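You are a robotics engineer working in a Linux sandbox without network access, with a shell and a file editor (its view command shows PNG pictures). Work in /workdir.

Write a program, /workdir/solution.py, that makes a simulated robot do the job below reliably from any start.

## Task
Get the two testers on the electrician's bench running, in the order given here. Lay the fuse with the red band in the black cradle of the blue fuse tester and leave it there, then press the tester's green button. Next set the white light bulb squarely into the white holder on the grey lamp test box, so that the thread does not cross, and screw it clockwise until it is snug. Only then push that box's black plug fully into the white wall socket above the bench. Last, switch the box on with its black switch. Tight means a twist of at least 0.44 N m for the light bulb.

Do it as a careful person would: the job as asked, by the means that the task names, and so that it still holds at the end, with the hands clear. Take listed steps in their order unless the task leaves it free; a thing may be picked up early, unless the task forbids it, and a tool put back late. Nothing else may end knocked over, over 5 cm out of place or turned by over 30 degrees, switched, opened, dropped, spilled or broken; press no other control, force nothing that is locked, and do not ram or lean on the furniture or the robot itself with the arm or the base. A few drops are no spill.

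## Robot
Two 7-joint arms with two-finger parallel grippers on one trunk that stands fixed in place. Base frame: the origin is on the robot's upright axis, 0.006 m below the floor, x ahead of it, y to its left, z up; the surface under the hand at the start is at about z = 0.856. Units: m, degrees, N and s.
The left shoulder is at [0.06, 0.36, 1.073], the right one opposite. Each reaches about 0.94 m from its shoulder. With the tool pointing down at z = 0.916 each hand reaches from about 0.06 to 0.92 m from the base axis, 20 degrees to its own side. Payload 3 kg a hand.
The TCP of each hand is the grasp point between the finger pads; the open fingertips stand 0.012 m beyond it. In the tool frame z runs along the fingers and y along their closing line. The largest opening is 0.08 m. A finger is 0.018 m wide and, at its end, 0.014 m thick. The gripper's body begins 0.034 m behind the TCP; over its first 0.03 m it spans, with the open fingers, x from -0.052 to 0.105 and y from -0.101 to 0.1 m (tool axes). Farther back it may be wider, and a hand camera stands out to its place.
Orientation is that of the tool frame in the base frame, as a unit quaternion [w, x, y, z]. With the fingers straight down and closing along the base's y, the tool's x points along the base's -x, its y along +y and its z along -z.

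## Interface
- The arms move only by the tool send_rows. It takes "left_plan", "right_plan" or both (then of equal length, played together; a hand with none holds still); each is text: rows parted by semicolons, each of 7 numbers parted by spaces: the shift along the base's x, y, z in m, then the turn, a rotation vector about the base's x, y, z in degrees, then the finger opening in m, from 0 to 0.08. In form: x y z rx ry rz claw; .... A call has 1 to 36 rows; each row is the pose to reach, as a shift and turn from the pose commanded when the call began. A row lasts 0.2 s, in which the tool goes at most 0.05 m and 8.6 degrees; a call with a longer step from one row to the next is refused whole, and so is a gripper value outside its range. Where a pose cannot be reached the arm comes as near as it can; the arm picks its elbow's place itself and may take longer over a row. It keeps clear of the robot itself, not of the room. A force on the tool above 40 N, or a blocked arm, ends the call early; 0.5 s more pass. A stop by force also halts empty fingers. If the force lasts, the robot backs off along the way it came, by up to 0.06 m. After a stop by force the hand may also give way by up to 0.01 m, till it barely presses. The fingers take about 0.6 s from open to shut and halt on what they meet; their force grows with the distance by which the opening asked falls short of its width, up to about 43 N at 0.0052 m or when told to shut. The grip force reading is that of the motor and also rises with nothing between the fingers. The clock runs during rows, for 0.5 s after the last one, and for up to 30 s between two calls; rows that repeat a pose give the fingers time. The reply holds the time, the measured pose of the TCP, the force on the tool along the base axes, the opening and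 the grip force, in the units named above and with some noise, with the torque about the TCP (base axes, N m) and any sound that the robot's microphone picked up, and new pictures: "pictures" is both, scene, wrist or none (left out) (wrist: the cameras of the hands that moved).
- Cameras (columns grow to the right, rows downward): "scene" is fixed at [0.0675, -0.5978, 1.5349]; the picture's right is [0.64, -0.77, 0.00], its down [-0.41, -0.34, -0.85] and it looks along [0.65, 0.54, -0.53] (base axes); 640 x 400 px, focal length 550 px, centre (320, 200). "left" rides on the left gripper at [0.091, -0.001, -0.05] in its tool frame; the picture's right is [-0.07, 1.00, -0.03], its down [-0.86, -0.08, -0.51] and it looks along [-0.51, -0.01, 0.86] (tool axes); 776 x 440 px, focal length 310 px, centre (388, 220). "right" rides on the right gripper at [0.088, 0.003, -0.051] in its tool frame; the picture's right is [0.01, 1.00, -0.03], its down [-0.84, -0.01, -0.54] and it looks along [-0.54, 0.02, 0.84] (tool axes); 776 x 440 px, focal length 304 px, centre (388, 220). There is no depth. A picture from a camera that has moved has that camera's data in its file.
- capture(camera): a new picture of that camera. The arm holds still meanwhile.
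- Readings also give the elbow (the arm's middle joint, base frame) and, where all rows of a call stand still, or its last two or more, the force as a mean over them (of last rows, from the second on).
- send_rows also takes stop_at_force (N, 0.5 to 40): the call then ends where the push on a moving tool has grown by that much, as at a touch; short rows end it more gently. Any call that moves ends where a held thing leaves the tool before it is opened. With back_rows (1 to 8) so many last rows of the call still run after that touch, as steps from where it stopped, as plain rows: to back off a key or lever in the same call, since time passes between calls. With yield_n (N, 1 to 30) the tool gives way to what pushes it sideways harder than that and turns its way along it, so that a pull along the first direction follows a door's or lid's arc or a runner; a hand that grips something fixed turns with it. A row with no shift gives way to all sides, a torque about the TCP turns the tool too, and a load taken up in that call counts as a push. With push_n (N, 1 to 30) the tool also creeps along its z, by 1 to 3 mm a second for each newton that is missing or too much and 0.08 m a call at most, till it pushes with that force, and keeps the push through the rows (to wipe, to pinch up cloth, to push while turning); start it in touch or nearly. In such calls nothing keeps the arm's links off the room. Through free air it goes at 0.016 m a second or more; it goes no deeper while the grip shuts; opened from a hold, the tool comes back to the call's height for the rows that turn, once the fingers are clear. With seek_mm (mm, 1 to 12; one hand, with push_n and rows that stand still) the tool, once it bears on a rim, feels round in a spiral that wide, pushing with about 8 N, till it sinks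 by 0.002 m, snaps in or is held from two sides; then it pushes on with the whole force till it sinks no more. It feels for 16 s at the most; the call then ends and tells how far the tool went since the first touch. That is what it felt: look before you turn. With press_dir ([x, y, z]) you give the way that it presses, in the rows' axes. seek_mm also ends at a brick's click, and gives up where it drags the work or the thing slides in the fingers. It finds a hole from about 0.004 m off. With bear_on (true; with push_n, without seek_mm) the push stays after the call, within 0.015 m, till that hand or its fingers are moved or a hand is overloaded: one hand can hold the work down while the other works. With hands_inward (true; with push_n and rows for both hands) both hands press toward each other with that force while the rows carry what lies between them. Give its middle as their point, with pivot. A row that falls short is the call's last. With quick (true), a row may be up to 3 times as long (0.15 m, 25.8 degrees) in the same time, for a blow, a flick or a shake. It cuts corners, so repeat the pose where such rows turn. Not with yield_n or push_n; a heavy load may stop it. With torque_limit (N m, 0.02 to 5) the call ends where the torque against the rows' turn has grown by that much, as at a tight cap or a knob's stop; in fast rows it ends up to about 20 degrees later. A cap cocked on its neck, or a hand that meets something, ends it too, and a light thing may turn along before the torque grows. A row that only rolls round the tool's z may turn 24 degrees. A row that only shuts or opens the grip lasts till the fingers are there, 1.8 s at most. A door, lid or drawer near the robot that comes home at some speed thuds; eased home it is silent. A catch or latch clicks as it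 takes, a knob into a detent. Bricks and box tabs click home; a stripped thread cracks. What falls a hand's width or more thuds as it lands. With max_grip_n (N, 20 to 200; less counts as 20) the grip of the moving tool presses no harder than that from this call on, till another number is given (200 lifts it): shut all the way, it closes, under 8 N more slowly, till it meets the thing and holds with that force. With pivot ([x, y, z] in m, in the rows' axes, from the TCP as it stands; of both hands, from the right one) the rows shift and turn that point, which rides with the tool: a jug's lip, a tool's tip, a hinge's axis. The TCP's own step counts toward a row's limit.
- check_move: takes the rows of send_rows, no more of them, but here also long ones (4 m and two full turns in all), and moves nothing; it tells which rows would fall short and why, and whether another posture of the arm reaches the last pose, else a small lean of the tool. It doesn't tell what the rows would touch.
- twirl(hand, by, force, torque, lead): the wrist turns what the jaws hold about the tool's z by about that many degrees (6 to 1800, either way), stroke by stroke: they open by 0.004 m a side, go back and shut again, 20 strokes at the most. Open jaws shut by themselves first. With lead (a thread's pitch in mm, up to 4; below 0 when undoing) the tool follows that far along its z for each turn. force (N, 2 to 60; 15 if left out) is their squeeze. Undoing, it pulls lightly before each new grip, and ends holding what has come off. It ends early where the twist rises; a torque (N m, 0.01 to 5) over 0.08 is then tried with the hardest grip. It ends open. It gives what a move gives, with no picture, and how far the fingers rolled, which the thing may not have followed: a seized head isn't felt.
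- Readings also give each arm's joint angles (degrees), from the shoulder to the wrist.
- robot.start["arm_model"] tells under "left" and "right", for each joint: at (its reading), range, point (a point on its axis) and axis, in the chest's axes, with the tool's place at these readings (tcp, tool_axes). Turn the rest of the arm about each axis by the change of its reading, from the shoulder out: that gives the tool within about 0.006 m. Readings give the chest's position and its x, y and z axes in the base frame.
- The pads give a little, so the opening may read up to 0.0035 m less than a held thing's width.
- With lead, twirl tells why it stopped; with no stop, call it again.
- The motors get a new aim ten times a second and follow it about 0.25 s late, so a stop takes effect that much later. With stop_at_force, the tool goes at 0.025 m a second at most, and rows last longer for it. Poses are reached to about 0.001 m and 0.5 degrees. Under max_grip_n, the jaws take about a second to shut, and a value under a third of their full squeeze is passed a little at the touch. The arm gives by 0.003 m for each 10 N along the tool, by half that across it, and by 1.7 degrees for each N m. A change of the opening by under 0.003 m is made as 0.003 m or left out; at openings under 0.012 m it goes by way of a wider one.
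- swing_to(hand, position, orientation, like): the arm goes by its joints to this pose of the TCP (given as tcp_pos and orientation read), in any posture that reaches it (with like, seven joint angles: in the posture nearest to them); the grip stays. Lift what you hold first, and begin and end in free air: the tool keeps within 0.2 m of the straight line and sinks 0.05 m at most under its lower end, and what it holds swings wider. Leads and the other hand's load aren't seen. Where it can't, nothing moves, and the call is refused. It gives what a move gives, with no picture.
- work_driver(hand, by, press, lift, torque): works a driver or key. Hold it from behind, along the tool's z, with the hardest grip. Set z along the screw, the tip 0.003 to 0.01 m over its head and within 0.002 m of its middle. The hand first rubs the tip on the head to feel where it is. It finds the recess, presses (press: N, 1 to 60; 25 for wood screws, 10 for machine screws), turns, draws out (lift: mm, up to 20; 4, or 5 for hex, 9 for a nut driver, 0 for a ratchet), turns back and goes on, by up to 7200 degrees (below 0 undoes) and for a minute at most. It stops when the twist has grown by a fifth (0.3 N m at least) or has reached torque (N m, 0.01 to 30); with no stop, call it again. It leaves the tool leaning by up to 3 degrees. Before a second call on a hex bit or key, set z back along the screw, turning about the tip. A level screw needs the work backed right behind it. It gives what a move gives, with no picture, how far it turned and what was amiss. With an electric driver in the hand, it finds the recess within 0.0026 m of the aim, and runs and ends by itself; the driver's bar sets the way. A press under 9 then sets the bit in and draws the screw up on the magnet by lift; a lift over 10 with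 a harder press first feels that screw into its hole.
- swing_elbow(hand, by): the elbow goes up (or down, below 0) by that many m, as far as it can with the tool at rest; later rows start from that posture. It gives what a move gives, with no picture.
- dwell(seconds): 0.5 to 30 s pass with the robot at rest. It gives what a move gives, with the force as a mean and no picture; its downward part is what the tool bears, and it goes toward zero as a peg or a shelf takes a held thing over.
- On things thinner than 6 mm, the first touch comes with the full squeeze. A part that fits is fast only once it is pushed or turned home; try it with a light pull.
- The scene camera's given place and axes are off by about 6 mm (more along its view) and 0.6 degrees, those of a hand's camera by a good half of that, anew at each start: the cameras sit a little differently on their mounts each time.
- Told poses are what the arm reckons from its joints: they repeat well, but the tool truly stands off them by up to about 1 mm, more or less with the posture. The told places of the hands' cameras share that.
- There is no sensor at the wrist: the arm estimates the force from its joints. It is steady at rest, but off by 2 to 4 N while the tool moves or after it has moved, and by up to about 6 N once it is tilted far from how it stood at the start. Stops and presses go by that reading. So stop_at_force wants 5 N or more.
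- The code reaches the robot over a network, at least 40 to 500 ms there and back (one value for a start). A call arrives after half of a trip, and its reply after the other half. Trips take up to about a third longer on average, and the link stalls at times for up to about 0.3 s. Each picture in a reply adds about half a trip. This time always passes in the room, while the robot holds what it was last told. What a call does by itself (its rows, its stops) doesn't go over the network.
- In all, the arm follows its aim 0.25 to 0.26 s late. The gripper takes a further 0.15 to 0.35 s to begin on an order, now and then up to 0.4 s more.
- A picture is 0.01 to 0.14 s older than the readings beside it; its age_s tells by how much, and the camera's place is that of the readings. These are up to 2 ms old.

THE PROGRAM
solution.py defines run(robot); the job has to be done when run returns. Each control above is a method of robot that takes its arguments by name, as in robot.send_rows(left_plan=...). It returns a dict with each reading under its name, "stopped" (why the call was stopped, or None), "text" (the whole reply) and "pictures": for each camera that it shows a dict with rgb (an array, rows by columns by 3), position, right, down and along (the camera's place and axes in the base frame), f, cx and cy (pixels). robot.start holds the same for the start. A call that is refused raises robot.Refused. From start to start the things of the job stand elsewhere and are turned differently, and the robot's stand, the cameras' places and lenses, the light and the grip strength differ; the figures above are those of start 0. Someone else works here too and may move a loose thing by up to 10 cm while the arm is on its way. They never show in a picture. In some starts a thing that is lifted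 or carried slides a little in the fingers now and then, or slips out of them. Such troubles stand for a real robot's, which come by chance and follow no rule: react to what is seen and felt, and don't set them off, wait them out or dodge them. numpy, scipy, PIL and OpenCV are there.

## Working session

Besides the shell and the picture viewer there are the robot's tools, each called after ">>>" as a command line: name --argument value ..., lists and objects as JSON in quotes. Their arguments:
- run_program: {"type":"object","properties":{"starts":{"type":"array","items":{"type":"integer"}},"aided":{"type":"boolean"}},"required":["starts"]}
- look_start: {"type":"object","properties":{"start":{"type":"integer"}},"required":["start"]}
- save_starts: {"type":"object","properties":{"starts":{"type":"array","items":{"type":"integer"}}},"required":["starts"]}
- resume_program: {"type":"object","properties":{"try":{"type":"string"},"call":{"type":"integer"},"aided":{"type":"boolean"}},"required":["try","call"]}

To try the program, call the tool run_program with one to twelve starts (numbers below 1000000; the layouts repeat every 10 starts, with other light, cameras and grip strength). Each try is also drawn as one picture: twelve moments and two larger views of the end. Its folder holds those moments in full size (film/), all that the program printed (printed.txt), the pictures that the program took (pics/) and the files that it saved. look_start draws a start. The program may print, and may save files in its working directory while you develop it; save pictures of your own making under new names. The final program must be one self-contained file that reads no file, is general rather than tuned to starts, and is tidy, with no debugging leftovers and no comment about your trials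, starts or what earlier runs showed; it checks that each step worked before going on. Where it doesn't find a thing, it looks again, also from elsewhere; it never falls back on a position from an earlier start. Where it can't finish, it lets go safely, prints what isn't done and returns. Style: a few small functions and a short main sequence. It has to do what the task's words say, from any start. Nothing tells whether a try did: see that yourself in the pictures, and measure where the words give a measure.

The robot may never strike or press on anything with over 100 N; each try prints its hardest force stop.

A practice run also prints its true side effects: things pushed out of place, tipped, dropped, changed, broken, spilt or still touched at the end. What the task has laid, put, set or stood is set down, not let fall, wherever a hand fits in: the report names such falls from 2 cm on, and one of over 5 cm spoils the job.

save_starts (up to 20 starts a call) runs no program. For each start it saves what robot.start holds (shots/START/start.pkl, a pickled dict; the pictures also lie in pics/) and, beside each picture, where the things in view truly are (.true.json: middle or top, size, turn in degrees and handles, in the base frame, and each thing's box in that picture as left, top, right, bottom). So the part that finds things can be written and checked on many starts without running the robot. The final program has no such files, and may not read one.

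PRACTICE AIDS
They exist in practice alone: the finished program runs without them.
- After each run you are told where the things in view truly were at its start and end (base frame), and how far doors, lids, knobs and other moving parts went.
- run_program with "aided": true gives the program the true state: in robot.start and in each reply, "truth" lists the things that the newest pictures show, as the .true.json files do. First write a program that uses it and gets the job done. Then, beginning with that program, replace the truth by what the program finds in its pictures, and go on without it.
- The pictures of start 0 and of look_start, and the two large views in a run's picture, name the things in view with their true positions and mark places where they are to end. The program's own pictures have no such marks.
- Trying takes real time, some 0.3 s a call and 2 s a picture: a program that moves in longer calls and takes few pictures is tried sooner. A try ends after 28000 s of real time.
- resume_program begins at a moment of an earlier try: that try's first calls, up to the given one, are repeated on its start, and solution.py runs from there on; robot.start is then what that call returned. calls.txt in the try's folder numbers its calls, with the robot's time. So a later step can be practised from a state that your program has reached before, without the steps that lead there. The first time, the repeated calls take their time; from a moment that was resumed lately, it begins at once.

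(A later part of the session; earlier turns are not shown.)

```bash
cd /workdir && cat dev/src/d_bench.py
```

```text
# ---------------------------------------------------------------- the bench

# Blocks to keep clear of, from the bench top below the socket: x into the wall, y to the left.
FURNITURE = {
    "bench": ((-0.58, -0.35, -0.5), (0.05, 0.97, 0)),
    "back wall": ((0.04, -1, -1), (1, 2, 2)),
    "side wall": ((-2, -1.5, -1), (1, -0.39, 2)),
    "drawer cabinet": ((-0.185, 0.14, 0.35), (0.1, 0.76, 0.64)),
    "parts bin": ((-0.52, -0.265, 0), (-0.31, -0.1, 0.072)),
    "socket plates": ((-0.54, 0.015, 0), (-0.325, 0.185, 0.02)),
    "back boxes": ((-0.54, 0.22, 0), (-0.357, 0.406, 0.035)),
    "junction boxes": ((-0.16, 0.464, 0), (0.05, 0.74, 0.028)),
    "tape rolls": ((-0.205, 0.745, 0), (0.05, 0.97, 0.04)),
}
TRUNK = ((-0.3, -0.25, 0), (0.12, 0.25, 1.2))
LOOKOUTS = {"left": [(-0.35, 0.57), (-0.25, 0.4), (-0.45, 0.7)], "right": [(-0.2, 0.2), (-0.15, -0.05), (-0.25, 0.35)]}


class Bench:
    """What is known of the workplace. One arm works at it while the other one rests."""

    def __init__(self, robot):
        self.arm, self.idle = Arm(robot, "right"), Arm(robot, "left")
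        self.mishaps = Failed, robot.Refused
        self.lookouts = {side: cycle(spots) for side, spots in LOOKOUTS.items()}
        self.ground = None
        self.frames, self.first_frames = {}, {}
        self.margin = 0.003
        self.screwed = 0

    def use(self, side):
        if self.arm.side != side:
            self.park()
            self.arm, self.idle = self.idle, self.arm
        return self.arm

    def park(self):
        self.begin([Option(0, [rest_pose(self.arm)])])

    def toward_wall(self, frame, by):
        return pose(by * self.ground[:3, 0]) @ frame

    def furniture(self, *without):
        return [(self.ground, *corners) for name, corners in FURNITURE.items() if name not in without]

    def blocks(self, *without):
        """All that the arm has to keep clear of, the given things left out."""
        limbs = self.idle.body([self.idle.joints])[0, :, :3]
        blocks = [(UPRIGHT, *TRUNK), (UPRIGHT, limbs.min(0) - 0.07, limbs.max(0) + 0.07)]
        blocks += self.furniture(*without)
        return blocks + [(frame, *MM * np.array(corners)) for thing, frame in self.frames.items()
                         if thing not in without for corners in thing.bulk]

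    def begin(self, options, *without, wanted=0.02):
        """Choose one of the options, in which the given things may be touched, and swing to its first pose."""
        option, postures = self.arm.choose(options, self.blocks(*without), wanted=wanted)
        self.arm.swing(self.arm.route(postures[0], self.blocks(), self.ground[2, 3] + 0.14))
        if option.opening != self.arm.opening:
            self.arm.grip(option.opening)
        return option

    def allows(self, plan, frames=(), margin=0.003):
        """Whether a plan could be made with this margin, if things had these other frames."""
        imagined = copy(self)
        imagined.frames, imagined.margin = self.frames | dict(frames), margin
        try:
            plan(imagined)
        except Blocked:
            return False
        return True

    def look_at(self, target, distance, pitch, count, *without):
        """Pictures of a place from different sides."""
        tools = {(side, rise, far): pose(target) @ lean(side, pitch + rise) @ stand_off(distance + far)
                 for side, rise, far in product(range(-75, 91, 15), range(-15, 46, 15), (0, 0.05, 0.1))}
        eyes = {key: apply(tool, CAMERA) - target for key, tool in tools.items()}
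        blocks, views = self.blocks(*without), []
        hidden = {key: clearance(balls(target + np.outer(np.linspace(0.25, 1, 16), eye)), blocks) < 0.02
                  for key, eye in eyes.items()}
        for _ in range(count):
            options = []
            for (side, rise, far), tool in tools.items():
                apart = min([55] + [angle(eyes[side, rise, far], place(view.camera) - target) for view in views])
                cost = abs(side + 20) / 90 + abs(rise) / 40 + 12 * far - apart / 20 + 4 * hidden[side, rise, far]
                options.append(Option(cost, [tool]))
            self.begin(options, wanted=0.04)
            views.append(self.arm.look())
        return views

    def notice(self, things, views, middle, reach):
        """Note where the pictures show these things, within reach of a place."""
        def possible(frame):
            return clearance(balls([place(frame)]), self.furniture("bench")) > 0.004

        middle = apply(inverse(self.ground), middle)[:2]
        low, high = np.clip([middle - reach, middle + reach], (-0.55, -0.3), (-0.02, 0.92))
        for thing in things:
            known = [self.frames.pop(thing)] if thing in self.frames else []
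            guesses = list(filter(possible, [*known, *thing.guesses(views, self.ground, low, high)]))
            match = guesses and thing.fit(views, guesses)
            if match and possible(match.frame):
                self.frames[thing] = match.frame

    def survey(self, *things):
        """Look over the arm's side of the bench till these things are found."""
        for _ in LOOKOUTS[self.arm.side]:
            missing = [thing for thing in things if thing not in self.frames]
            if missing:
                middle = apply(self.ground, (*next(self.lookouts[self.arm.side]), 0.1))
                self.notice(missing, self.look_at(middle, 0.33, 0, 2), middle, 0.28)

    def locate(self, thing, pitch=0, count=2, beside=()):
        """Find a thing and measure from close by where it is, and which other things lie beside it."""
        for _ in range(3):
            self.survey(thing)
            if thing in self.frames:
                middle = place(self.frames[thing])
                self.notice([thing, *beside], self.look_at(middle, 0.2, pitch, count, thing), middle, 0.057)
                if thing in self.frames and length(place(self.frames[thing]) - middle) < 0.04:
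                    return self.frames[thing]
        raise Failed(f"the {thing.name} is nowhere to be seen")

    def confirm(self, thing, view):
        """A thing's frame as corrected by one more picture, which has to show it still there."""
        match = thing.shape.fit(self.frames[thing], [view], np.minimum(thing.slack, (2, 2, 1, 0.5, 0.5, 1)), 14)
        if match.support < 0.25:
            raise Failed(f"the {thing.name} is no longer where it was")
        return match.frame


def rest_pose(arm):
    return shift(0.34, 0.42 if arm.side == "left" else -0.42, 1.25) @ lean(0, 15)


def stand_off(distance):
    """The tool's shift from a place that its camera sees from this distance, clear of the fingers."""
    return shift(*distance * np.array([0.42, 0, -0.91]) - CAMERA)


# ---------------------------------------------------------------- carrying

def raised(frame, by):
    return shift(z=by) @ frame


def grips_from(frame, headings, pitches, opening, back=0.05, cost=0):
    """Ways to bring the fingers round a frame's origin."""
    return [Option(cost + abs(pitch) / 40, frame @ lean(side, pitch) @ [shift(z=-back), UPRIGHT], opening)
            for side, pitch in product(headings, pitches)]


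def plug_grips(holds, rolls):
    return [grip._replace(poses=grip.poses @ turn(x=roll))
            for (cost, aside, headings, opening), height, roll in product(holds, (0.004, 0.011), rolls)
            for grip in grips_from(shift(aside, 0, height), headings, range(-50, 51, 10), opening,
                                   cost=cost + 100 * height + abs(roll) / 8)]


FUSE_GRIPS = (grips_from(shift(z=0.007), (0, 180), range(-50, 51, 10), 0.028)
              + grips_from(shift(z=0.007), (90, 270), range(-50, 51, 10), 0.06, cost=1))
BULB_GRIPS = grips_from(UPRIGHT, range(0, 360, 30), range(0, 71, 10), 0.08, 0.07)
BOX_GRIPS = grips_from(shift(z=-0.006), range(0, 360, 30), range(-40, 41, 20), 0.06)
PLUG_HOLDS = [(0, 0, (90, 270), 0.054), (2, 0, (40, 140, 220, 320), 0.068),  # by its sides or its corners
              (3, 0.016, (0, 180), 0.058), (3, -0.016, (0, 180), 0.058)]  # by its ends, beside the cord
SIDE_GRIPS = plug_grips(PLUG_HOLDS[:1], [0])
PLUG_GRIPS = plug_grips(PLUG_HOLDS[:2], [0])
ALL_PLUG_GRIPS = plug_grips(PLUG_HOLDS, range(-16, 17, 8))


@dataclass
class Errand:
    """A thing to be taken with one of the grips and brought along one of its ways."""
    thing: Thing
    grips: list
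    ways: Callable  # gives the ways on from the bench and the thing's frame
    touching: int = 0  # in so many last poses of a way the thing touches its target
    lift: float = 0.012

    def free_ways(self, bench, frame):
        spheres, blocks = self.thing.surface(), bench.blocks(self.thing, "bench")
        needed = min(0.002, clearance(swept(spheres, [frame]), blocks) - 0.002)
        return [way for way in self.ways(bench, frame) if needed < clearance(
            swept(spheres, line([frame, frame, *way.poses[:-self.touching or None]])), blocks)]

    def options(self, bench):
        frame, blocks = bench.frames[self.thing], bench.blocks(self.thing)
        grips = [grip for grip in self.grips if hand_clearance(frame @ grip.poses, grip.opening, blocks) > 0]
        lifted = raised(frame, self.lift)
        return [Option(grip.cost + way.cost, [*frame @ grip.poses, *[lifted, *way.poses] @ grip.poses[1]], grip.opening)
                for grip, way in product(grips, grips and self.free_ways(bench, lifted))]

    def plan(self, bench):
        bench.arm.choose(self.options(bench), bench.blocks(self.thing), margin=bench.margin, patience=0)

    def fetch(self, bench):
        """Pick the thing up and carry it."""
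        arm, thing = bench.arm, self.thing
        grip = inverse(bench.frames[thing]) @ bench.begin(self.options(bench), thing).poses[1]
        goal = bench.confirm(thing, arm.look()) @ grip
        if arm.feel(goal, 9) and length(place(goal - arm.tool)) > 0.005:
            raise Failed(f"something is in the way of the {thing.name}")
        arm.grip(0)
        arm.load, arm.way_back = (thing, grip), []
        arm.move(raised(arm.aim, self.lift), step=0.005)
        return self.carry(bench)

    def carry(self, bench):
        """Bring the thing along the best way, up to the poses in which it touches; return these."""
        arm, frame = bench.arm, check_load(bench.arm)[0].frame
        options = [Option(way.cost, way.poses @ arm.load[1], arm.width + 0.01) for way in self.free_ways(bench, frame)]
        way, postures = arm.choose(options, bench.blocks(self.thing), from_here=True, margin=0)
        first, last = np.split(way.poses, [len(way.poses) - self.touching])
        for joints in postures[len(line([arm.tool, *first])):0:-2][::-1]:
            arm.way_back.append(arm.joints)
            arm.swing([joints])
        return last @ inverse(arm.load[1])


def check_load(arm):
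    """See how the load sits between the fingers; return its match and the picture with it blanked out."""
    (thing, grip), view = arm.load, arm.look()
    if arm.width < 0.012:
        raise Failed(f"the {thing.name} is not in the hand")
    match = thing.fit_in_hand(view, arm.tool, grip)
    arm.load = thing, inverse(match.frame) @ arm.tool
    view.hide(apply(match.frame, thing.shape.samples[:, :3]))
    return match, view


def insert(bench, target, seat, force, short):
    """Push the load along its axis into a seat on the target, trying round it while it stops too short."""
    arm, seat = bench.arm, inverse(bench.frames[target]) @ seat
    for aside in [(0, 0, 0), *lathe([(0.002, 0)], 6)]:
        match, view = check_load(arm)
        if match.support < 0.22:
            raise Failed(f"the {arm.load[0].name} sits askew in the hand")
        goal, grip = bench.confirm(target, view) @ seat @ pose(aside), arm.load[1]
        arm.move(goal @ shift(z=0.026) @ grip, step=0.005, degrees=3)
        touched = arm.feel(goal @ shift(z=-0.005 - 0.0004 * force) @ grip, force)
        if touched and (inverse(goal) @ arm.tool @ inverse(grip))[2, 3] < short:
            return
        arm.move(goal @ shift(z=0.028) @ grip, step=0.005)
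    raise Failed(f"the {arm.load[0].name} does not go into the {target.name}")


def let_go(bench):
    thing, grip = bench.arm.load
    bench.frames[thing], bench.arm.load = bench.arm.tool @ inverse(grip), None
    withdraw(bench, thing)


def withdraw(bench, *without):
    """Open the fingers a little and draw them back from what they were at."""
    arm = bench.arm
    arm.grip(min(0.08, arm.width + 0.016))
    options = [Option(abs(up) * 10 - back * 20, [raised(arm.aim @ shift(z=-back), up)], arm.width)
               for back, up in product((0.07, 0.05, 0.03), (0, 0.02, -0.02))]
    arm.move(*arm.choose(options, bench.blocks(*without), from_here=True, margin=-0.003, wanted=0.01)[0].poses, step=0.015)


def press(bench, thing, spot, pitches, forces, sound):
    """Push with shut fingers on a spot of a thing, harder each time till the sound comes; tell whether it did."""
    arm, frame, spot = bench.arm, bench.frames[thing], raised(spot, 0.012)
    way = bench.begin(grips_from(frame @ spot, range(0, 360, 30), pitches, 0, 0.035), thing)
    frame, touch = bench.confirm(thing, arm.look()), inverse(frame) @ way.poses[1]
    arm.move(frame @ raised(touch, 0.012), step=0.01)
    arm.sounds = ""
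    for force in forces:
        if sound not in arm.sounds:
            arm.feel(frame @ raised(touch, -0.024), force)
    arm.move(frame @ raised(touch, 0.012), way.poses[0], step=0.01)
    return sound in arm.sounds


# ---------------------------------------------------------------- making way

def stood(frame, spot, more):
    """A frame set upright on a spot and turned by some more degrees."""
    return pose(spot) @ turn(z=heading(frame[:, 0]) + more)


def cord_span(box, plug):
    """How much cord it takes from the box to the plug, round the box's corner if need be."""
    end = apply(inverse(box) @ plug, (0, -0.05, 0)) - CORD
    corner = np.array([0, np.copysign(0.08, end[1]) if end[0] < -0.02 and end[2] < 0.05 else 0, 0])
    return length(corner) + length(end - corner)


def open_places(bench, thing, reach=1, degrees=0):
    """Frames within reach of its present one in which a thing could stand freely, the handiest first."""
    frame, blocks, spheres, ends = bench.frames[thing], bench.blocks(thing, "bench"), thing.surface(), []
    spots = apply(raised(bench.ground, thing.rests[0][0]), lattice((-0.27, -0.2, 0), (-0.06, 0.8, 0), 0.03))
    for spot, more in product(spots[length(spots - place(frame)) < reach], range(-degrees, degrees + 1, 30)):
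        gap = clearance(swept(spheres, [stood(frame, spot, more)]), blocks)
        if gap > 0.015:
            ends.append((60 * length(spot - place(frame)) ** 2 + abs(more) / 60 + 0.4 / (gap + 0.02), spot, more))
    return [stood(frame, spot, more) for _, spot, more in sorted(ends, key=lambda entry: entry[0])]


def ways_up(bench, frame, heights):
    """Ways to these heights above the bench: straight, or by way of a place farther from the wall."""
    lows = [bench.toward_wall(frame, -away) for away in (0, 0.05, 0.11)]
    return [[low, raised(low, bench.ground[2, 3] + height - low[2, 3])] for low, height in product(lows, heights)]


def ways_down(ends, bench, frame):
    return [Option(rank / 4 + 5 * lift, [*stops, raised(end, lift), raised(end, 0.01)])
            for (rank, end), lift in product(enumerate(ends), (0.015, 0.08))
            for stops in ways_up(bench, frame, [end[2, 3] - bench.ground[2, 3] + lift])]


def set_down(bench):
    bench.arm.feel(raised(bench.arm.aim, -0.016), 6)
    let_go(bench)


def make_way(bench, plan, thing, grips, places, spring=0):
    """While a plan is blocked, move the thing to a place with which it is not, even if it springs round a little."""
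    def ample(end):
        spares = [bench.toward_wall(end, 0.005) @ turn(z=spring), end @ turn(z=-spring)]
        return all(bench.allows(plan, {thing: spare}, 0.008) for spare in spares)

    side = bench.arm.side
    for _ in range(3):
        if bench.allows(plan):
            return
        ends = list(islice(filter(ample, places(bench)), 6))
        bench.use("right")
        Errand(thing, grips, partial(ways_down, ends)).fetch(bench)
        set_down(bench)
        bench.locate(thing, 10, 3)
        bench.use(side)


def recover(bench):
    """After a mishap, put back what the hand holds and draw it back."""
    arm = bench.arm
    if arm.load and arm.width > 0.012:
        thing = arm.load[0]
        while arm.way_back:
            arm.swing([arm.way_back.pop()])
        with suppress(Blocked):
            Errand(thing, [], partial(ways_down, [bench.frames[thing]])).carry(bench)
        set_down(bench)
    arm.load = None
    if bench.frames and clearance(balls([place(arm.tool)]), bench.blocks()) < 0.03:
        withdraw(bench, FUSE, BULB, PLUG)
```

```bash
cd /workdir && cat dev/src/c_arm.py dev/src/bb_things.py
```

```text
# ---------------------------------------------------------------- clearance

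def balls(points, radius=0.0):
    return np.insert(np.asarray(points, float), 3, radius, axis=-1)


BOTTOM = np.array([0, 0, 1, -1])  # gives a sphere's lowest height
CAMERA = np.array([0.09, 0, -0.05])
HAND = np.vstack([
    balls(lattice((-0.01, -0.092, -0.1), (0.01, 0.092, -0.044), 0.024), 0.009),
    balls(lattice((-0.052, -0.016, -0.085), (-0.032, 0.016, -0.044))),
    balls([(0.093, 0, -0.068), (0.06, 0, -0.085)], 0.021),
    balls([(-0.04, -0.04, -0.127), (-0.055, -0.055, -0.127)], 0.028),
    balls([(0, 0, z) for z in np.linspace(-0.265, -0.125, 6)], 0.048)])


def swept(spheres, path):
    """Spheres that ride on the tool, for each pose of a path."""
    path = np.asarray(path)
    return balls(spheres[:, :3] @ path[:, :3, :3].swapaxes(1, 2) + place(path)[:, None], spheres[:, 3])


def hand(opening):
    return np.vstack([HAND, *map(balls, fingers(opening, FINGER_ROOT))])


def clearance(spheres, blocks):
    """The smallest gap between spheres (x, y, z, radius) and blocks (frame, low, high)."""
    frames, low, high = map(np.array, zip(*blocks))
    spheres = spheres.reshape(-1, 4)
    local = frames[:, :3, :3].swapaxes(1, 2) @ (spheres.T[:3] - frames[:, :3, 3:])
    out = np.maximum(low[..., None] - local, local - high[..., None])
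    return np.min(np.linalg.norm(np.maximum(out, 0), axis=1) + np.minimum(out.max(1), 0) - spheres[:, 3])


def hand_clearance(path, opening, blocks):
    """The gap that the hand keeps along a path; the fingertips may come closer."""
    tips = balls(np.vstack(fingers(opening, FINGER_TIP - (0, 0, 0.004))))
    return min(clearance(swept(hand(opening), path), blocks), 4 * clearance(swept(tips, path), blocks))


# ---------------------------------------------------------------- arms

Option = namedtuple("Option", "cost poses opening", defaults=[0.08])
TIGHTEST_ELBOW = np.radians(163)
EASY_POSTURE = np.radians([0, 20, 0, 100, 0, 55, 0])
SEED_POSTURES = EASY_POSTURE + np.radians([50, 20, 80, 20, 160, 40, 170]) * np.random.default_rng(0).uniform(-1, 1, (60, 7))


class Chain:
    """An arm's kinematics, for many postures at once: each is a row of joint angles in radians."""

    def __init__(self, model, chest):
        self.zero = np.radians(model["at"])
        self.low, self.high = np.radians(model["range"]).T
        self.high[3] = min(self.high[3], TIGHTEST_ELBOW)
        self.tool = chest @ pose(model["tcp"], np.transpose(model["tool_axes"]))
        self.hinges = [chest @ pose(point, Rotation.align_vectors(axis, (0, 0, 1))[0].as_matrix())
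                       for point, axis in zip(model["point"], model["axis"])]
        self.links = [inverse(one) @ other for one, other in zip(self.hinges, self.hinges[1:] + [self.tool])]

    def forward(self, postures):
        """The frames of the seven joints, each with its axis along z, and of the tool."""
        frames = [np.tile(self.hinges[0], (len(postures), 1, 1))]
        for link, change in zip(self.links, np.transpose(postures - self.zero)):
            spin = np.tile(np.eye(4), (len(postures), 1, 1))
            spin[:, :2, :2] = np.transpose([[np.cos(change), np.sin(change)], [-np.sin(change), np.cos(change)]])
            frames.append(frames[-1] @ spin @ link)
        return np.array(frames)

    def solve(self, goal, postures, rounds=30):
        """Postures near the given ones that reach the goal, and which of them do."""
        for _ in range(rounds):
            frames = self.forward(postures)
            axes, tools = frames[:7, :, :3, 2], frames[7]
            reached = np.abs(goal - tools).max((1, 2)) < 5e-4
            if reached.all():
                break
            error = np.c_[place(goal - tools), np.cross(tools[:, :3, :3], goal[:3, :3], axis=-2).sum(2) / 2]
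            motions = np.dstack([np.cross(axes, place(tools - frames[:7])), axes]).swapaxes(0, 1)
            change = (motions @ np.linalg.solve(motions.swapaxes(1, 2) @ motions + 1e-4 * np.eye(6), error[..., None]))
            postures = postures + change[..., 0] / np.maximum(1, np.abs(change).max(1) / 0.4)
            postures = np.clip(postures, self.low + 0.06, self.high - 0.06)
        return postures, reached

    def eased(self, postures):
        """Postures drawn a little way back from the joints' limits."""
        return 0.7 * postures + 0.3 * np.clip(postures, self.low + 0.45, self.high - 0.45)

    def follow(self, path, firsts):
        """The series of postures that follow a path on from each of the first ones, as far as they can."""
        series = np.array(firsts)[:, None]
        for goal in path:
            if len(series):
                postures, reached = self.solve(goal, self.eased(series[:, -1]), 8)
                smooth = np.abs(postures - series[:, -1]).max(1) < 0.5
                series = np.hstack([series, postures[:, None]])[reached & smooth]
        return series

    def limbs(self, postures):
        """Spheres round the elbow, the forearm and the wrist."""
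        elbow, wrist = self.forward(postures)[[3, 5]]
        return np.hstack([balls(np.linspace(place(elbow), place(wrist), 6, axis=1), 0.075),
                          swept(balls([(0, 0, -0.07), (0, 0, 0.07)], 0.055), wrist)])

    def strain(self, postures):
        """A cost that grows near joint limits, near full stretch and with joint travel."""
        slack = np.minimum(postures - self.low, self.high - postures).min(0)
        slack[3] = min(slack[3], postures[:, 3].min() - 0.6)
        awkward = np.abs(postures - EASY_POSTURE)[:, [0, 2, 4]].mean()
        travel = np.abs(np.diff(postures, axis=0)).sum()
        return 3 * np.maximum(0.3 - slack, 0).sum() + 0.5 * awkward + 0.03 * travel


class Arm:
    """One arm with its gripper and its camera."""

    def __init__(self, robot, side):
        self.robot, self.side = robot, side
        chest = pose(robot.start["chest position"], np.transpose(robot.start["chest axes"]))
        self.chain = Chain(robot.start["arm_model"][side], chest)
        self.random = np.random.default_rng(0)
        self.mount_error = np.eye(4)
        self.opening = 0.08
        self.sounds = ""
        self.load, self.way_back = None, []
        self.read(robot.start, UPRIGHT)

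    def read(self, reply, aim):
        """Take over the readings after a move to an aim; tell whether it ran to its end."""
        w, x, y, z = reply[self.side + "_orientation"]
        self.tool = pose(reply[self.side + "_tcp_pos"], Rotation.from_quat([x, y, z, w]).as_matrix())
        self.joints = np.radians(reply[self.side + "_joint angles"])
        self.width = reply[self.side + "_gripper_width"]
        move, spin = difference(self.tool, aim)
        self.aim = self.tool if reply["stopped"] or length(move) > 0.01 or length(spin) > 4 else aim
        self.sounds += str(reply.get("heard", ""))
        return not reply["stopped"]

    def play(self, path, **limits):
        for first in range(0, len(path), 36):
            goals = path[first:first + 36]
            rows = [np.r_[(*difference(self.aim, goal), self.opening)] for goal in goals]
            plan = "; ".join(" ".join(f"{value:.5f}" for value in row) for row in rows)
            if not self.read(self.robot.send_rows(**{self.side + "_plan": plan}, **limits), goals[-1]):
                return False
        return True

    def move(self, *poses, step=0.03, degrees=7.0):
        """Go through the poses in straight lines."""
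        if not self.play(line([self.aim, *poses], step, degrees)):
            raise Failed(f"the {self.side} hand was stopped on its way")

    def feel(self, goal, force, step=0.002):
        """Go slowly toward the goal; tell whether a touch ended the move."""
        return not self.play(line([self.aim, goal], step), stop_at_force=force)

    def grip(self, opening):
        self.opening = opening
        self.play([self.aim] * 4)

    def picture(self):
        picture = self.robot.capture(camera=self.side)["pictures"][self.side]
        told = pose(picture["position"], np.transpose([picture[axis] for axis in ("right", "down", "along")]))
        return View(picture, self.tool @ self.mount_error @ inverse(self.tool) @ told)

    def look(self):
        """A picture with the fingers blanked out."""
        view = self.picture()
        for finger in fingers(self.width - 0.001, 1.1 * np.vstack([FINGER_TIP, FINGER_ROOT])):
            view.hide(apply(self.tool, finger))
        return view

    def calibrate(self):
        """Correct the camera's place by where it sees the open finger pads."""
        views = [self.picture()]
        match = best_of(PADS.fit(self.tool @ pose(offset), views, (8, 8, 8, 0.5, 0, 0.5), 20)
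                        for offset in lattice((-0.004,) * 3, (0.004,) * 3))
        if not match:
            raise Failed(f"the {self.side} camera does not see the fingers")
        self.mount_error = inverse(match.frame) @ self.tool @ self.mount_error

    def body(self, postures):
        """Spheres round the hand and the arm in these postures."""
        spheres = np.vstack([hand(self.width), *map(balls, fingers(self.width, FINGER_TIP))])
        return np.hstack([swept(spheres, self.chain.forward(postures)[7]), self.chain.limbs(postures)])

    def choose(self, options, blocks, from_here=False, margin=0.003, wanted=0.02, patience=25):
        """The best option that is in reach and keeps the margin from the blocks, with the postures along it."""
        def crowding(gap):
            return 5 * max(0, 1 - gap / wanted) ** 3 if gap > margin else np.inf

        def penalty(option, path):
            return option.cost + crowding(hand_clearance(path, option.opening, blocks))

        def strain(postures):
            return self.chain.strain(postures) + 0.04 * np.abs(postures[0] - self.joints).sum()

        @cache
        def reach(*goal):
            postures, reached = self.chain.solve(np.reshape(goal, (4, 4)), SEED_POSTURES)
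            return [joints for joints in postures[reached] if clearance(self.chain.limbs([joints]), blocks) > margin]

        @cache
        def fits(opening, *goal):
            return hand_clearance([np.reshape(goal, (4, 4))], opening, blocks) > margin

        best, best_cost, tried = None, np.inf, 0
        options = [option for option in options if fits(option.opening, *option.poses[-1].flat)]
        for least, option in sorted(((penalty(o, o.poses), o) for o in options), key=lambda entry: entry[0]):
            if least + 0.4 >= best_cost or best and tried >= patience:
                break
            if not from_here and not all(reach(*option.poses[end].flat) for end in (0, -1)):
                continue
            start, firsts = (self.tool, [self.joints]) if from_here else (option.poses[0], reach(*option.poses[0].flat))
            path = line([start, *option.poses])
            cost = penalty(option, path)
            tried += cost < best_cost < np.inf
            for postures in sorted(self.chain.follow(path, firsts) if cost < best_cost else [], key=strain):
                if cost + strain(postures) < best_cost:
                    total = cost + strain(postures) + crowding(clearance(self.chain.limbs(postures), blocks) / 2)
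                    if total < best_cost:
                        best, best_cost = (option, postures), total
        if best is None:
            raise Blocked(f"the {self.side} hand finds no clear way")
        return best

    def route(self, goal, blocks, height):
        """Postures by which to swing to the goal: close to the blocks or below the height only near the ends."""
        def free(start, end):
            postures = joint_line([start, end], 0.06)
            spheres, away = self.body(postures), rigour * length(place(self.chain.forward(postures)[7]) - tips)
            high = (spheres @ BOTTOM).min(1) > np.min(lows - 0.025 + 0.5 * away, 0, initial=height)
            spheres[..., 3] += np.min(gaps - 0.004 + 0.08 * away, 0, initial=0.025)[:, None]
            return high.all() and clearance(spheres, blocks) > 0

        ends = [self.joints, goal]
        tips = place(self.chain.forward(ends)[7])[:, None]
        lows = (self.body(ends) @ BOTTOM).min(1, keepdims=True)
        gaps = np.array([[clearance(spheres, blocks)] for spheres in self.body(ends)])
        outward, inward = trees = [[[end]] for end in ends]
        for tree, rigour in zip(cycle(trees), np.geomspace(1, 0.1, 1500)):
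            if free(outward[-1][-1], inward[-1][-1]):
                return joint_line(shortcut(outward[-1] + inward[-1][::-1], free), 0.9)
            branch = tree[self.random.integers(len(tree))]
            tree += [branch + [joints] for joints in self.stray(branch[-1]) if free(branch[-1], joints)]
        raise Blocked(f"the {self.side} arm finds no clear way")

    def stray(self, joints):
        """A few random postures between the given one and the free space before the trunk."""
        tool = self.chain.forward([joints])[7, 0]
        aside = (self.random.uniform((0.3, -0.5, 1.0), (0.5, 0.4, 1.4)) - place(tool)) * self.random.random(3) ** 2
        tool = pose(aside) @ tool @ turn(*self.random.normal(0, 8, 3))
        postures, reached = self.chain.solve(tool, self.chain.eased(self.random.normal(joints, 0.4, (3, 7))))
        return postures[reached]

    def swing(self, postures):
        """Go through the postures; where one is refused, take the same way in a posture of the arm's choice."""
        for joints, tool in zip(postures, self.chain.forward(postures)[7]):
            x, y, z, w = Rotation.from_matrix(tool[:3, :3]).as_quat().tolist()
            try:
                reply = self.robot.swing_to(hand=self.side, position=place(tool).tolist(), orientation=[w, x, y, z],
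                                            like=np.degrees(joints).tolist())
            except self.robot.Refused:
                self.move(*self.chain.forward(joint_line([self.joints, joints], 0.1))[7])
            else:
                if not self.read(reply, tool):
                    raise Failed(f"the {self.side} arm was stopped on its way")


def joint_line(stops, step):
    """Postures at most a step apart through the given ones, the first left out."""
    return [joints for start, end in zip(stops, stops[1:])
            for joints in np.linspace(start, end, int(np.abs(end - start).max() / step) + 2)[1:]]


def shortcut(stops, free):
    """The stops without those that can be skipped."""
    last = next((n for n in range(len(stops) - 1, 1, -1) if free(stops[0], stops[n])), 1)
    return stops[:1] + shortcut(stops[last:], free) if stops else []


# ---------------------------------------------------------------- the things (sizes in mm)

MM = 0.001
UPRIGHT = np.eye(4)


def rod(radius, start, end, frame=UPRIGHT, sides=24):
    return MM * apply(frame, lathe([(radius, start), (radius, end)], sides))


def slab(low, high):
    return lattice(MM * np.array(low), MM * np.array(high))


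def pads_shape():
    profile = ((-8, -5.4), (10.2, -5.4), (10.2, 9), (0, 12), (-8, 11.5))
    pads = fingers(0.08, MM * np.array([(x, y, z) for y in (0, 8.4) for x, z in profile]))
    return Shape(pads[0], *(part(pad, -8 * LIGHT) for pad in pads))


def fuse_shape(colour):
    def side(normal):
        return abs(normal[0]) < 0.5

    band, white, core = (rod(radius, -end, end, turn(y=90), 8) for radius, end in ((9.4, 3.2), (9.1, 14.9), (9, 23)))
    whole = MM * apply(turn(y=90), lathe([(7.8, -25), (9.3, -23), (9.3, 23), (7.8, 25)], 8))
    return Shape(core, part(band, colour, 0.001, side), part(white, 8 * LIGHT, 0.003, side), part(whole, 25 * BLUE, 0.003))


def tester_shape():
    case = MM * rounded((-124, -19, -50), (33, 111, -9), 8)
    brass = (slab((-101.5, y, -5.5), (-68.5, y + 17.7, -5.3)) for y in (17.15, 57.15))
    return Shape(case, part(case, 4 * BLUE, 0.005), part(rod(9, -6, -1, shift(-1.5)), -5 * RED - 2 * BLUE),
                 part(slab((-15, 24, -8), (15, 94.4, -7.8)), 4 * LIGHT),
                 *(part(contact, 3 * LIGHT - 3 * BLUE) for contact in brass))


def bulb_shape():
    glass = MM * lathe([(14, -55.5), (29.5, -19.9), (30.2, -0.9), (21.5, 18.2), (9.5, 25)])
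    return Shape(glass, part(glass, 6 * LIGHT + 12 * BLUE), part(rod(13, -79.5, -55.5), -10 * LIGHT))


def box_shape():
    case = MM * rounded((-60, -70, -95), (140, 70, -25), 6.5)
    return Shape(case, part(case, 30 * BLUE, 0.006), part(rod(20, -25, 0), 10 * LIGHT),
                 part(rod(15.1, -0.2, 0), -6 * LIGHT), part(slab((79.4, -71, -75), (100.6, -70, -45)), -10 * LIGHT))


def plug_shape():
    body, outlet = MM * rounded((-18, -20, -12), (18, 20, 12), 6.4), shift(z=1.8) @ turn(x=90)
    return Shape(body, part(body, -8 * LIGHT), part(rod(5.25, 20, 34.3, outlet), -8 * LIGHT, 0.001),
                 part(rod(3, 34.3, 42, outlet), -8 * LIGHT, bare=lambda normal: abs(normal[1]) < 0.5), plain=True)


def socket_shape():
    plate = slab((0, -41.5, -41.5), (6.9, 41.5, 41.5))
    holes = (rod(2.75, 0, 0.3, shift(y=y, z=-0.4) @ turn(y=90)) for y in (-9.5, 9.5))
    return Shape(plate, part(plate, 8 * LIGHT, 0.004), part(rod(24.1, 0, 0.3, turn(y=90)), 8 * LIGHT, 0.006),
                 *(part(hole, -5 * LIGHT, 0.0006) for hole in holes))


def rests(height, step, tilt=UPRIGHT, span=360):
    return [(height, turn(z=yaw) @ tilt) for yaw in range(0, span, step)]


PADS = pads_shape()
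SOCKET = Thing("wall socket", socket_shape(), 0.015, [(0.17, turn(z=yaw)) for yaw in (-10, 0, 10)],
               (30, 30, 15, 0, 0, 10), [((0, -42, -42), (42, 42, 42))])
FUSE, BLUE_FUSE, YELLOW_FUSE = (
    Thing(name + " fuse", fuse_shape(colour), 0.0033, rests(0.009, 30, span=180) + rests(0.051, 30, span=180),
          (10, 10, 4, 0, 3, 20), [((-25, -9, -9), (25, 9, 9))])
    for name, colour in (("red", 4 * RED + 2 * BLUE), ("blue", 3 * BLUE), ("yellow", -3 * BLUE - 2 * RED)))
TESTER = Thing("fuse tester", tester_shape(), 0.015, rests(0.05, 20), (10, 10, 3, 0, 0, 20),
               [((-125, -20, -50), (35, 112, -9)), ((-108, 11, -9), (-62, 81, 1)), ((-10, -10, -9), (10, 10, 0))])
BULB = Thing("bulb", bulb_shape(), 0.008, rests(0.08, 360) + rests(0.153, 360) + rests(0.033, 30, turn(x=78)),
             (10, 10, 10, 10, 10, 0),
             [((-18, -18, 10), (18, 18, 25)), ((-27, -27, -40), (27, 27, 10)), ((-13, -13, -80), (13, 13, -40))])
BOX = Thing("lamp test box", box_shape(), 0.015, rests(0.095, 15), (10, 10, 3, 0, 0, 20),
            [((-60, -70, -95), (140, 70, -25)), ((-19, -19, -25), (19, 19, 0))])
PLUG = Thing("plug", plug_shape(), 0.007,
             [rest for tilt in (0, 35, -30, -60) for rest in rests(0.031 - abs(tilt) / 8000, 30, turn(x=tilt))]
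             + rests(0.17, 360, turn(y=-90) @ turn(z=-90)),
             (10, 10, 3, 10, 10, 20), [((-17, -19, -12), (17, 19, 12)), ((-12, -2, -31), (12, 2, -12))])

CRADLE = shift(-0.085, 0.046, 0.001) @ turn(z=90)  # the fuse's place, from the tester's button
HOLDER = shift(z=0.06)  # the bulb's place before it is turned, from the holder's mouth
SWITCH = shift(0.09, -0.07, -0.06)  # the lever's pivot, from the holder's mouth
CORD = (0.16, 0, -0.07)  # where the cord leaves the box, from the holder's mouth
CORD_LENGTH = 0.255  # as far as the cord surely reaches between its stiff ends
PLUGGED = shift(-0.012) @ turn(y=-90) @ turn(z=-90)  # the plug's place with its cord down, from the socket
```

```bash
cd /workdir && cat dev/src/a_head.py dev/src/b_vision.py; cat dev/mk; cat dev/nofuse.py; ls dev
```

```text
"""Test a fuse, then fit a bulb into the lamp test box, plug the box in and switch it on.

Poses are 4 x 4 matrices in the base frame. Things are found by fitting their outlines
to the hand cameras' pictures; moves are chosen against a simple model of the room.
"""
from collections import namedtuple
from collections.abc import Callable
from contextlib import suppress
from copy import copy
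from dataclasses import dataclass
from functools import cache, partial
from itertools import cycle, islice, product

import cv2
import numpy as np
from scipy.spatial import ConvexHull
from scipy.spatial.transform import Rotation


class Failed(Exception):
    """An attempt at a step did not work."""


class Blocked(Failed):
    """No clear way was found for a move."""


# ---------------------------------------------------------------- geometry

def pose(place=(0, 0, 0), axes=np.eye(3)):
    matrix = np.eye(4)
    matrix[:3, :3], matrix[:3, 3] = axes, place
    return matrix


def shift(x=0.0, y=0.0, z=0.0):
    return pose((x, y, z))


def turn(x=0.0, y=0.0, z=0.0):
    """A turn by a rotation vector in degrees."""
    return pose(axes=cv2.Rodrigues(np.radians([x, y, z]))[0])


def lean(heading, pitch=0.0, roll=0.0):
    """The tool pointing down, its fingers raised by pitch toward the heading."""
    return turn(z=heading) @ turn(y=180 - pitch) @ turn(z=roll)


def place(frame):
    return frame[..., :3, 3]


def heading(vector):
    return np.degrees(np.arctan2(vector[1], vector[0]))


def apply(frame, points):
    return np.asarray(points) @ frame[:3, :3].T + frame[:3, 3]


def inverse(frame):
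    return pose(-frame[:3, :3].T @ frame[:3, 3], frame[:3, :3].T)


def length(vectors):
    return np.linalg.norm(vectors, axis=-1)


def angle(one, other):
    return np.degrees(np.arctan2(length(np.cross(one, other)), np.dot(one, other)))


def difference(start, end):
    """The shift and the rotation vector (degrees) that lead from start to end."""
    spin = Rotation.from_matrix(end[:3, :3] @ start[:3, :3].T).as_rotvec(degrees=True)
    return place(end) - place(start), spin


def line(poses, step=0.03, degrees=8.0):
    """Closely spaced poses along straight lines through the given ones, the first left out."""
    path = []
    for start, end in zip(poses, poses[1:]):
        move, spin = difference(start, end)
        count = int(max(length(move) / step, length(spin) / degrees)) + 1
        path += [pose(place(start) + part * move, (turn(*part * spin) @ start)[:3, :3])
                 for part in np.arange(1, count + 1) / count]
    return path


def lattice(low, high, spacing=1.0):
    """Points that fill a block, its corners among them."""
    axes = [np.linspace(a, b, int(np.ceil((b - a) / spacing)) + 1) for a, b in zip(low, high)]
    return np.stack(np.meshgrid(*axes), -1).reshape(-1, 3)


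def lathe(profile, sides=24):
    """Points on a body of revolution about z, from (radius, height) pairs."""
    angles = (np.arange(sides) + 0.5) * 2 * np.pi / sides
    return np.array([(r * np.cos(a), r * np.sin(a), z) for r, z in profile for a in angles])


def rounded(low, high, radius):
    """Points on the corners of a block with rounded edges."""
    middle, half = np.add(low, high) / 2, np.subtract(high, low) / 2
    octant = lattice((0, 0, 0), (1, 1, 1), 2)[1:]
    corner = half - radius + radius * octant / length(octant)[:, None]
    return np.vstack([middle + signs * corner for signs in product((-1, 1), repeat=3)])


# ---------------------------------------------------------------- vision

LIGHT, RED, BLUE = np.eye(3)
FINGER_TIP = lattice((-0.009, 0, -0.012), (0.009, 0.014, 0.012))
FINGER_ROOT = lattice((-0.01, 0.008, -0.04), (0.01, 0.026, -0.02))


def fingers(opening, shape):
    one = shape + (0, opening / 2, 0)
    return [one, one * (1, -1, 1)]


def blur(picture, width):
    return cv2.GaussianBlur(picture, (0, 0), width)


class View:
    """A picture as three tints: brightness, red against green, and blue against yellow."""

    def __init__(self, picture, camera):
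        self.camera, self.focal = camera, picture["f"]
        self.centre = np.array([picture["cx"], picture["cy"]]) - 0.5
        red, green, blue = np.moveaxis(picture["rgb"] / np.median(picture["rgb"][::4, ::4], axis=(0, 1)), 2, 0)
        light = (red + green + blue) / 3
        colours = np.dstack([red - green, blue - (red + green) / 2]) / (light[..., None] + 0.15)
        self.tints = np.float32(np.dstack([blur(2 * np.sqrt(light), 0.6), blur(colours, 1)]))

    def project(self, points):
        local = apply(inverse(self.camera), points)
        return self.centre + self.focal * local[..., :2] / np.maximum(local[..., 2:], 0.01)

    def sample(self, pixels):
        """The tints at an n x m array of pixels; NaN where nothing is seen."""
        if pixels.size == 0:
            return np.zeros((*pixels.shape[:2], 3))
        return cv2.remap(self.tints, np.float32(pixels), None, cv2.INTER_LINEAR, borderValue=(np.nan,) * 3)

    def glows(self, middle):
        """Whether the glass round a place is bright and without any shading."""
        light = self.sample(self.project(middle + lathe([(0.014, -0.005), (0.014, 0.012)]))[None])[0] @ LIGHT
        light = light[np.isfinite(light)]
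        return len(light) > 20 and light.mean() > 2.3 and light.std() < 0.01 * light.mean()

    def hide(self, points):
        cv2.fillConvexPoly(self.tints, cv2.convexHull(np.int32(self.project(points))), (np.nan,) * 3)


def part(points, tint, spacing=0.002, bare=lambda normal: True):
    """Samples along the edges of a convex part that stands out from its surround by the tint.

    A sample holds its place, the edge's direction, the normals of the faces on either side
    (zero for a face that isn't bare), the tint and a weight.
    """
    hull, samples = ConvexHull(points), []
    normals = np.array([normal * bare(normal) for normal in hull.equations[:, :3]])
    for face, corner in product(np.flatnonzero(normals.any(1)), range(3)):
        inner, start, end = points[np.roll(hull.simplices[face], -corner)]
        normal, beyond = normals[face], normals[hull.neighbors[face, corner]]
        if normal @ beyond < 0.9999:
            along = (end - start) * np.sign(np.cross(end - start, normal) @ (start - inner))
            count = int(length(along) / spacing) + 1
            samples += [np.r_[start + (end - start) * (n + 0.5) / count, along, normal, beyond, tint,
                              length(along) / spacing / count] for n in range(count)]
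    return np.array(samples)


class Match(namedtuple("Match", "evidence support frame")):
    """A fitted frame, with the sum and the share of its outline that lies on edges; true if convincing."""

    def __bool__(self):
        return bool(self.support > 0.45 and self.evidence > 12)


def best_of(matches):
    return max(matches, key=lambda match: match.evidence)


class Shape:
    """A thing's looks: its parts, and the convex body that hides those behind it (if plain, also those before it)."""

    def __init__(self, body, main, *parts, plain=False):
        self.planes = ConvexHull(body).equations + (0, 0, 0, 0.0005)
        self.main, self.samples, self.plain = main, np.vstack([main, *parts]), plain

    def outline(self, eye, samples):
        """Those samples that show on an outline from a place, and the directions out of it."""
        sight = eye - samples[:, :3]
        front, beyond = (np.einsum("ij,ij->i", samples[:, n:n + 3], sight) > 0 for n in (6, 9))
        samples = samples[front & ~beyond]
        start, end = (points @ self.planes[:, :3].T + self.planes[:, 3] for points in (samples[:, :3], eye))
        crossing = start / (start - end + 1e-12)
        enters = np.where(start > end, crossing, -1 if self.plain else 0).max(1)
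        samples = samples[enters >= np.where(start > end, 1, crossing).min(1)]
        outward = np.cross(samples[:, :3] - eye, samples[:, 3:6])
        return samples, outward / length(outward)[:, None]

    def edges(self, frame, view, reach):
        """Look for edges up to reach pixels beside the outline.

        Gives for each sample: how its outline moves with the six freedoms of the frame,
        the edge's offset, the edge's strength (0 to 1) and the sample's weight.
        """
        camera = inverse(frame) @ view.camera
        samples, outward = self.outline(place(camera), self.samples)
        points, rays = samples[:, :3], samples[:, :3] - place(camera)
        outward /= length(outward @ camera[:3, :2])[:, None]
        motion = outward * (view.focal / (rays @ camera[:3, 2]))[:, None]
        steps = np.arange(-reach - 1.5, reach + 1.6, 0.5)
        pixels = view.project(apply(frame, points))[:, None] + steps[:, None] * (outward @ camera[:3, :2])[:, None]
        profiles = np.sum(view.sample(pixels) * samples[:, None, 12:15], 2)
        seen = np.isfinite(profiles[:, np.abs(steps) <= 2]).all(1)
        drops = profiles[seen, :-4] - profiles[seen, 4:]
        before, drop, after, steps = drops[:, :-2], drops[:, 1:-1], drops[:, 2:], steps[3:-3]
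        peaks = np.where((drop > before) & (drop >= after), np.maximum(drop, 0), 0)
        offsets = steps + np.where(peaks > 0, (after - before) / (8 * drop - 4 * before - 4 * after + 1e-6), 0)
        best = np.arange(len(drop)), np.argmax(np.tanh(peaks / 2) / (1 + (steps / reach) ** 2), 1)
        return np.c_[motion, np.cross(points, motion)][seen], offsets[best], np.minimum(peaks[best], 1), samples[seen, 15]

    def fit(self, frame, views, slack, widest=8, axes=np.eye(3)):
        """Move the frame till the outline lies on edges; slack (mm, degrees) is its freedom along the axes."""
        modes, moved = np.kron(np.eye(2), axes) * np.r_[np.divide(slack[:3], 1000), np.radians(slack[3:])], np.zeros(6)
        for reach in np.geomspace(max(widest, 8), 2, 7).round():
            motion, offsets, strengths, weights = map(
                np.concatenate, zip(*(self.edges(frame, view, reach) for view in views)))
            motion, step = motion @ modes, np.zeros(6)
            for scale in (reach, reach / 2, reach / 3):
                trust = weights * strengths / (1 + ((offsets - motion @ step) / scale) ** 2) ** 2 / 2
                step = np.linalg.solve((motion.T * trust) @ motion + np.eye(6), (motion.T * trust) @ offsets - moved)
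            moved, step = moved + step, modes @ step
            frame = frame @ shift(*step[:3]) @ turn(*np.degrees(step[3:]))
        agreement = weights @ (strengths / (1 + offsets ** 4))
        return Match(agreement - 0.35 * weights.sum(), agreement / (weights.sum() + 10), frame)


@dataclass(eq=False)
class Thing:
    name: str
    shape: Shape
    grain: float  # the step of a search for it
    rests: list  # the heights and turns in which it may lie
    slack: tuple  # how far it may be off such a rest, in mm and degrees
    bulk: list  # the corners of blocks that enclose it, in mm

    def surface(self):
        return balls(np.vstack([lattice(*MM * np.array(corners), 0.03) for corners in self.bulk]))

    def contrast(self, frame, view, offsets):
        """How well the main part stands out from its surround, with the frame shifted by each offset."""
        samples, outward = self.shape.outline(place(inverse(frame) @ view.camera), self.shape.main)
        if len(samples) == 0:
            return np.zeros(len(offsets))
        spread = np.searchsorted(np.cumsum(samples[:, 15]), np.linspace(0, 0.95, 20) * samples[:, 15].sum())
        inside, outside = (view.sample(view.project(offsets[:, None] + apply(frame, probes[spread])))
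                           for probes in (samples[:, :3] + way * self.grain * outward for way in (-1, 1)))
        steps = np.tanh((inside - outside) @ samples[0, 12:15] / 2)
        return np.where(np.isfinite(steps), steps, 0.3).mean(1)

    def guesses(self, views, ground, low, high):
        """The likeliest frames within a rectangle on the ground frame."""
        offsets = lattice((-0.06, -0.06, 0), (0.06, 0.06, 0), self.grain)
        for height, turned in self.rests:
            frames = [ground @ pose(middle) @ turned for middle in lattice((*low, height), (*high, height), 0.115)]
            scores = np.array([sum(self.contrast(frame, view, offsets) for view in views) for frame in frames])
            for tile in np.argsort(-scores.max(1))[:2 + len(frames) // 20]:
                yield pose(offsets[scores[tile].argmax()]) @ frames[tile]

    def fit(self, views, guesses):
        """The best match that one of the guessed frames leads to, whichever way round."""
        matches = []
        for frame in guesses:
            scale = max(view.focal / length(place(frame - view.camera)) for view in views)
            matches.append(self.shape.fit(frame, views, self.slack, 1.5 * self.grain * scale))
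        frames = [match.frame for match in sorted(matches, key=lambda match: -match.evidence)[:4]]
        frames += [frames[0] @ turn(z=yaw) for yaw in (90, 180, 270)]
        return best_of(self.shape.fit(frame, views, self.slack) for frame in frames)

    def fit_in_hand(self, view, tool, grip):
        """The match between the fingers: as it was gripped, unless it clearly has slid or pivoted since."""
        def likelihood(match):
            slide, pivot = difference(tool, match.frame @ grip)
            return match.support + match.evidence / 200 - 10 * length(slide) - length(pivot) / 130

        fit = partial(self.shape.fit, views=[view], axes=grip[:3, :3])
        changes = product(lattice((-0.007, 0, -0.007), (0.007, 0, 0.007), 0.007), range(-28, 29, 14))
        stayed = fit(tool @ inverse(grip), slack=(1, 0.5, 1, 0.3, 0.5, 0.3))
        moved = max((fit(tool @ pose(slide) @ turn(y=pivot) @ inverse(grip), slack=(4, 1.5, 4, 3, 5, 3), widest=20)
                     for slide, pivot in changes), key=likelihood)
        return moved if likelihood(moved) > likelihood(stayed) + 0.12 else stayed


#!/bin/bash
# usage: dev/mk [extra files]  -> solution.py (with debug hooks);  dev/mk final -> clean
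cd /workdir; if [ "$1" = final ]; then cat dev/src/a_* dev/src/b_* dev/src/bb_* dev/src/[c-e]_* > solution.py; else cat dev/src/a_* dev/src/b_* dev/src/bb_* dev/src/[c-e]_* "$@" dev/dbg.py dev/dbg2.py > solution.py; fi; python3 -B -c "import solution"

STEPS=[s for s in STEPS if s not in (lay_the_fuse,press_the_button)]

ba.py
base.py
cases.py
common.py
crop.py
dbg.py
dbg2.py
e1.py
e2.py
e3.py
e4.py
e5.py
e6.py
e7.py
e8.py
fits.py
kin.py
layouts.pkl
lg
mk
mont.py
nofuse.py
pics.py
plan.py
pp
replay.py
src
src_017
src_020
src_022
src_023
src_025
sub.py
t_find.py
t_held.py
tr.py
tune1.py
vis.py
why.py
x0.py
x1.py
```

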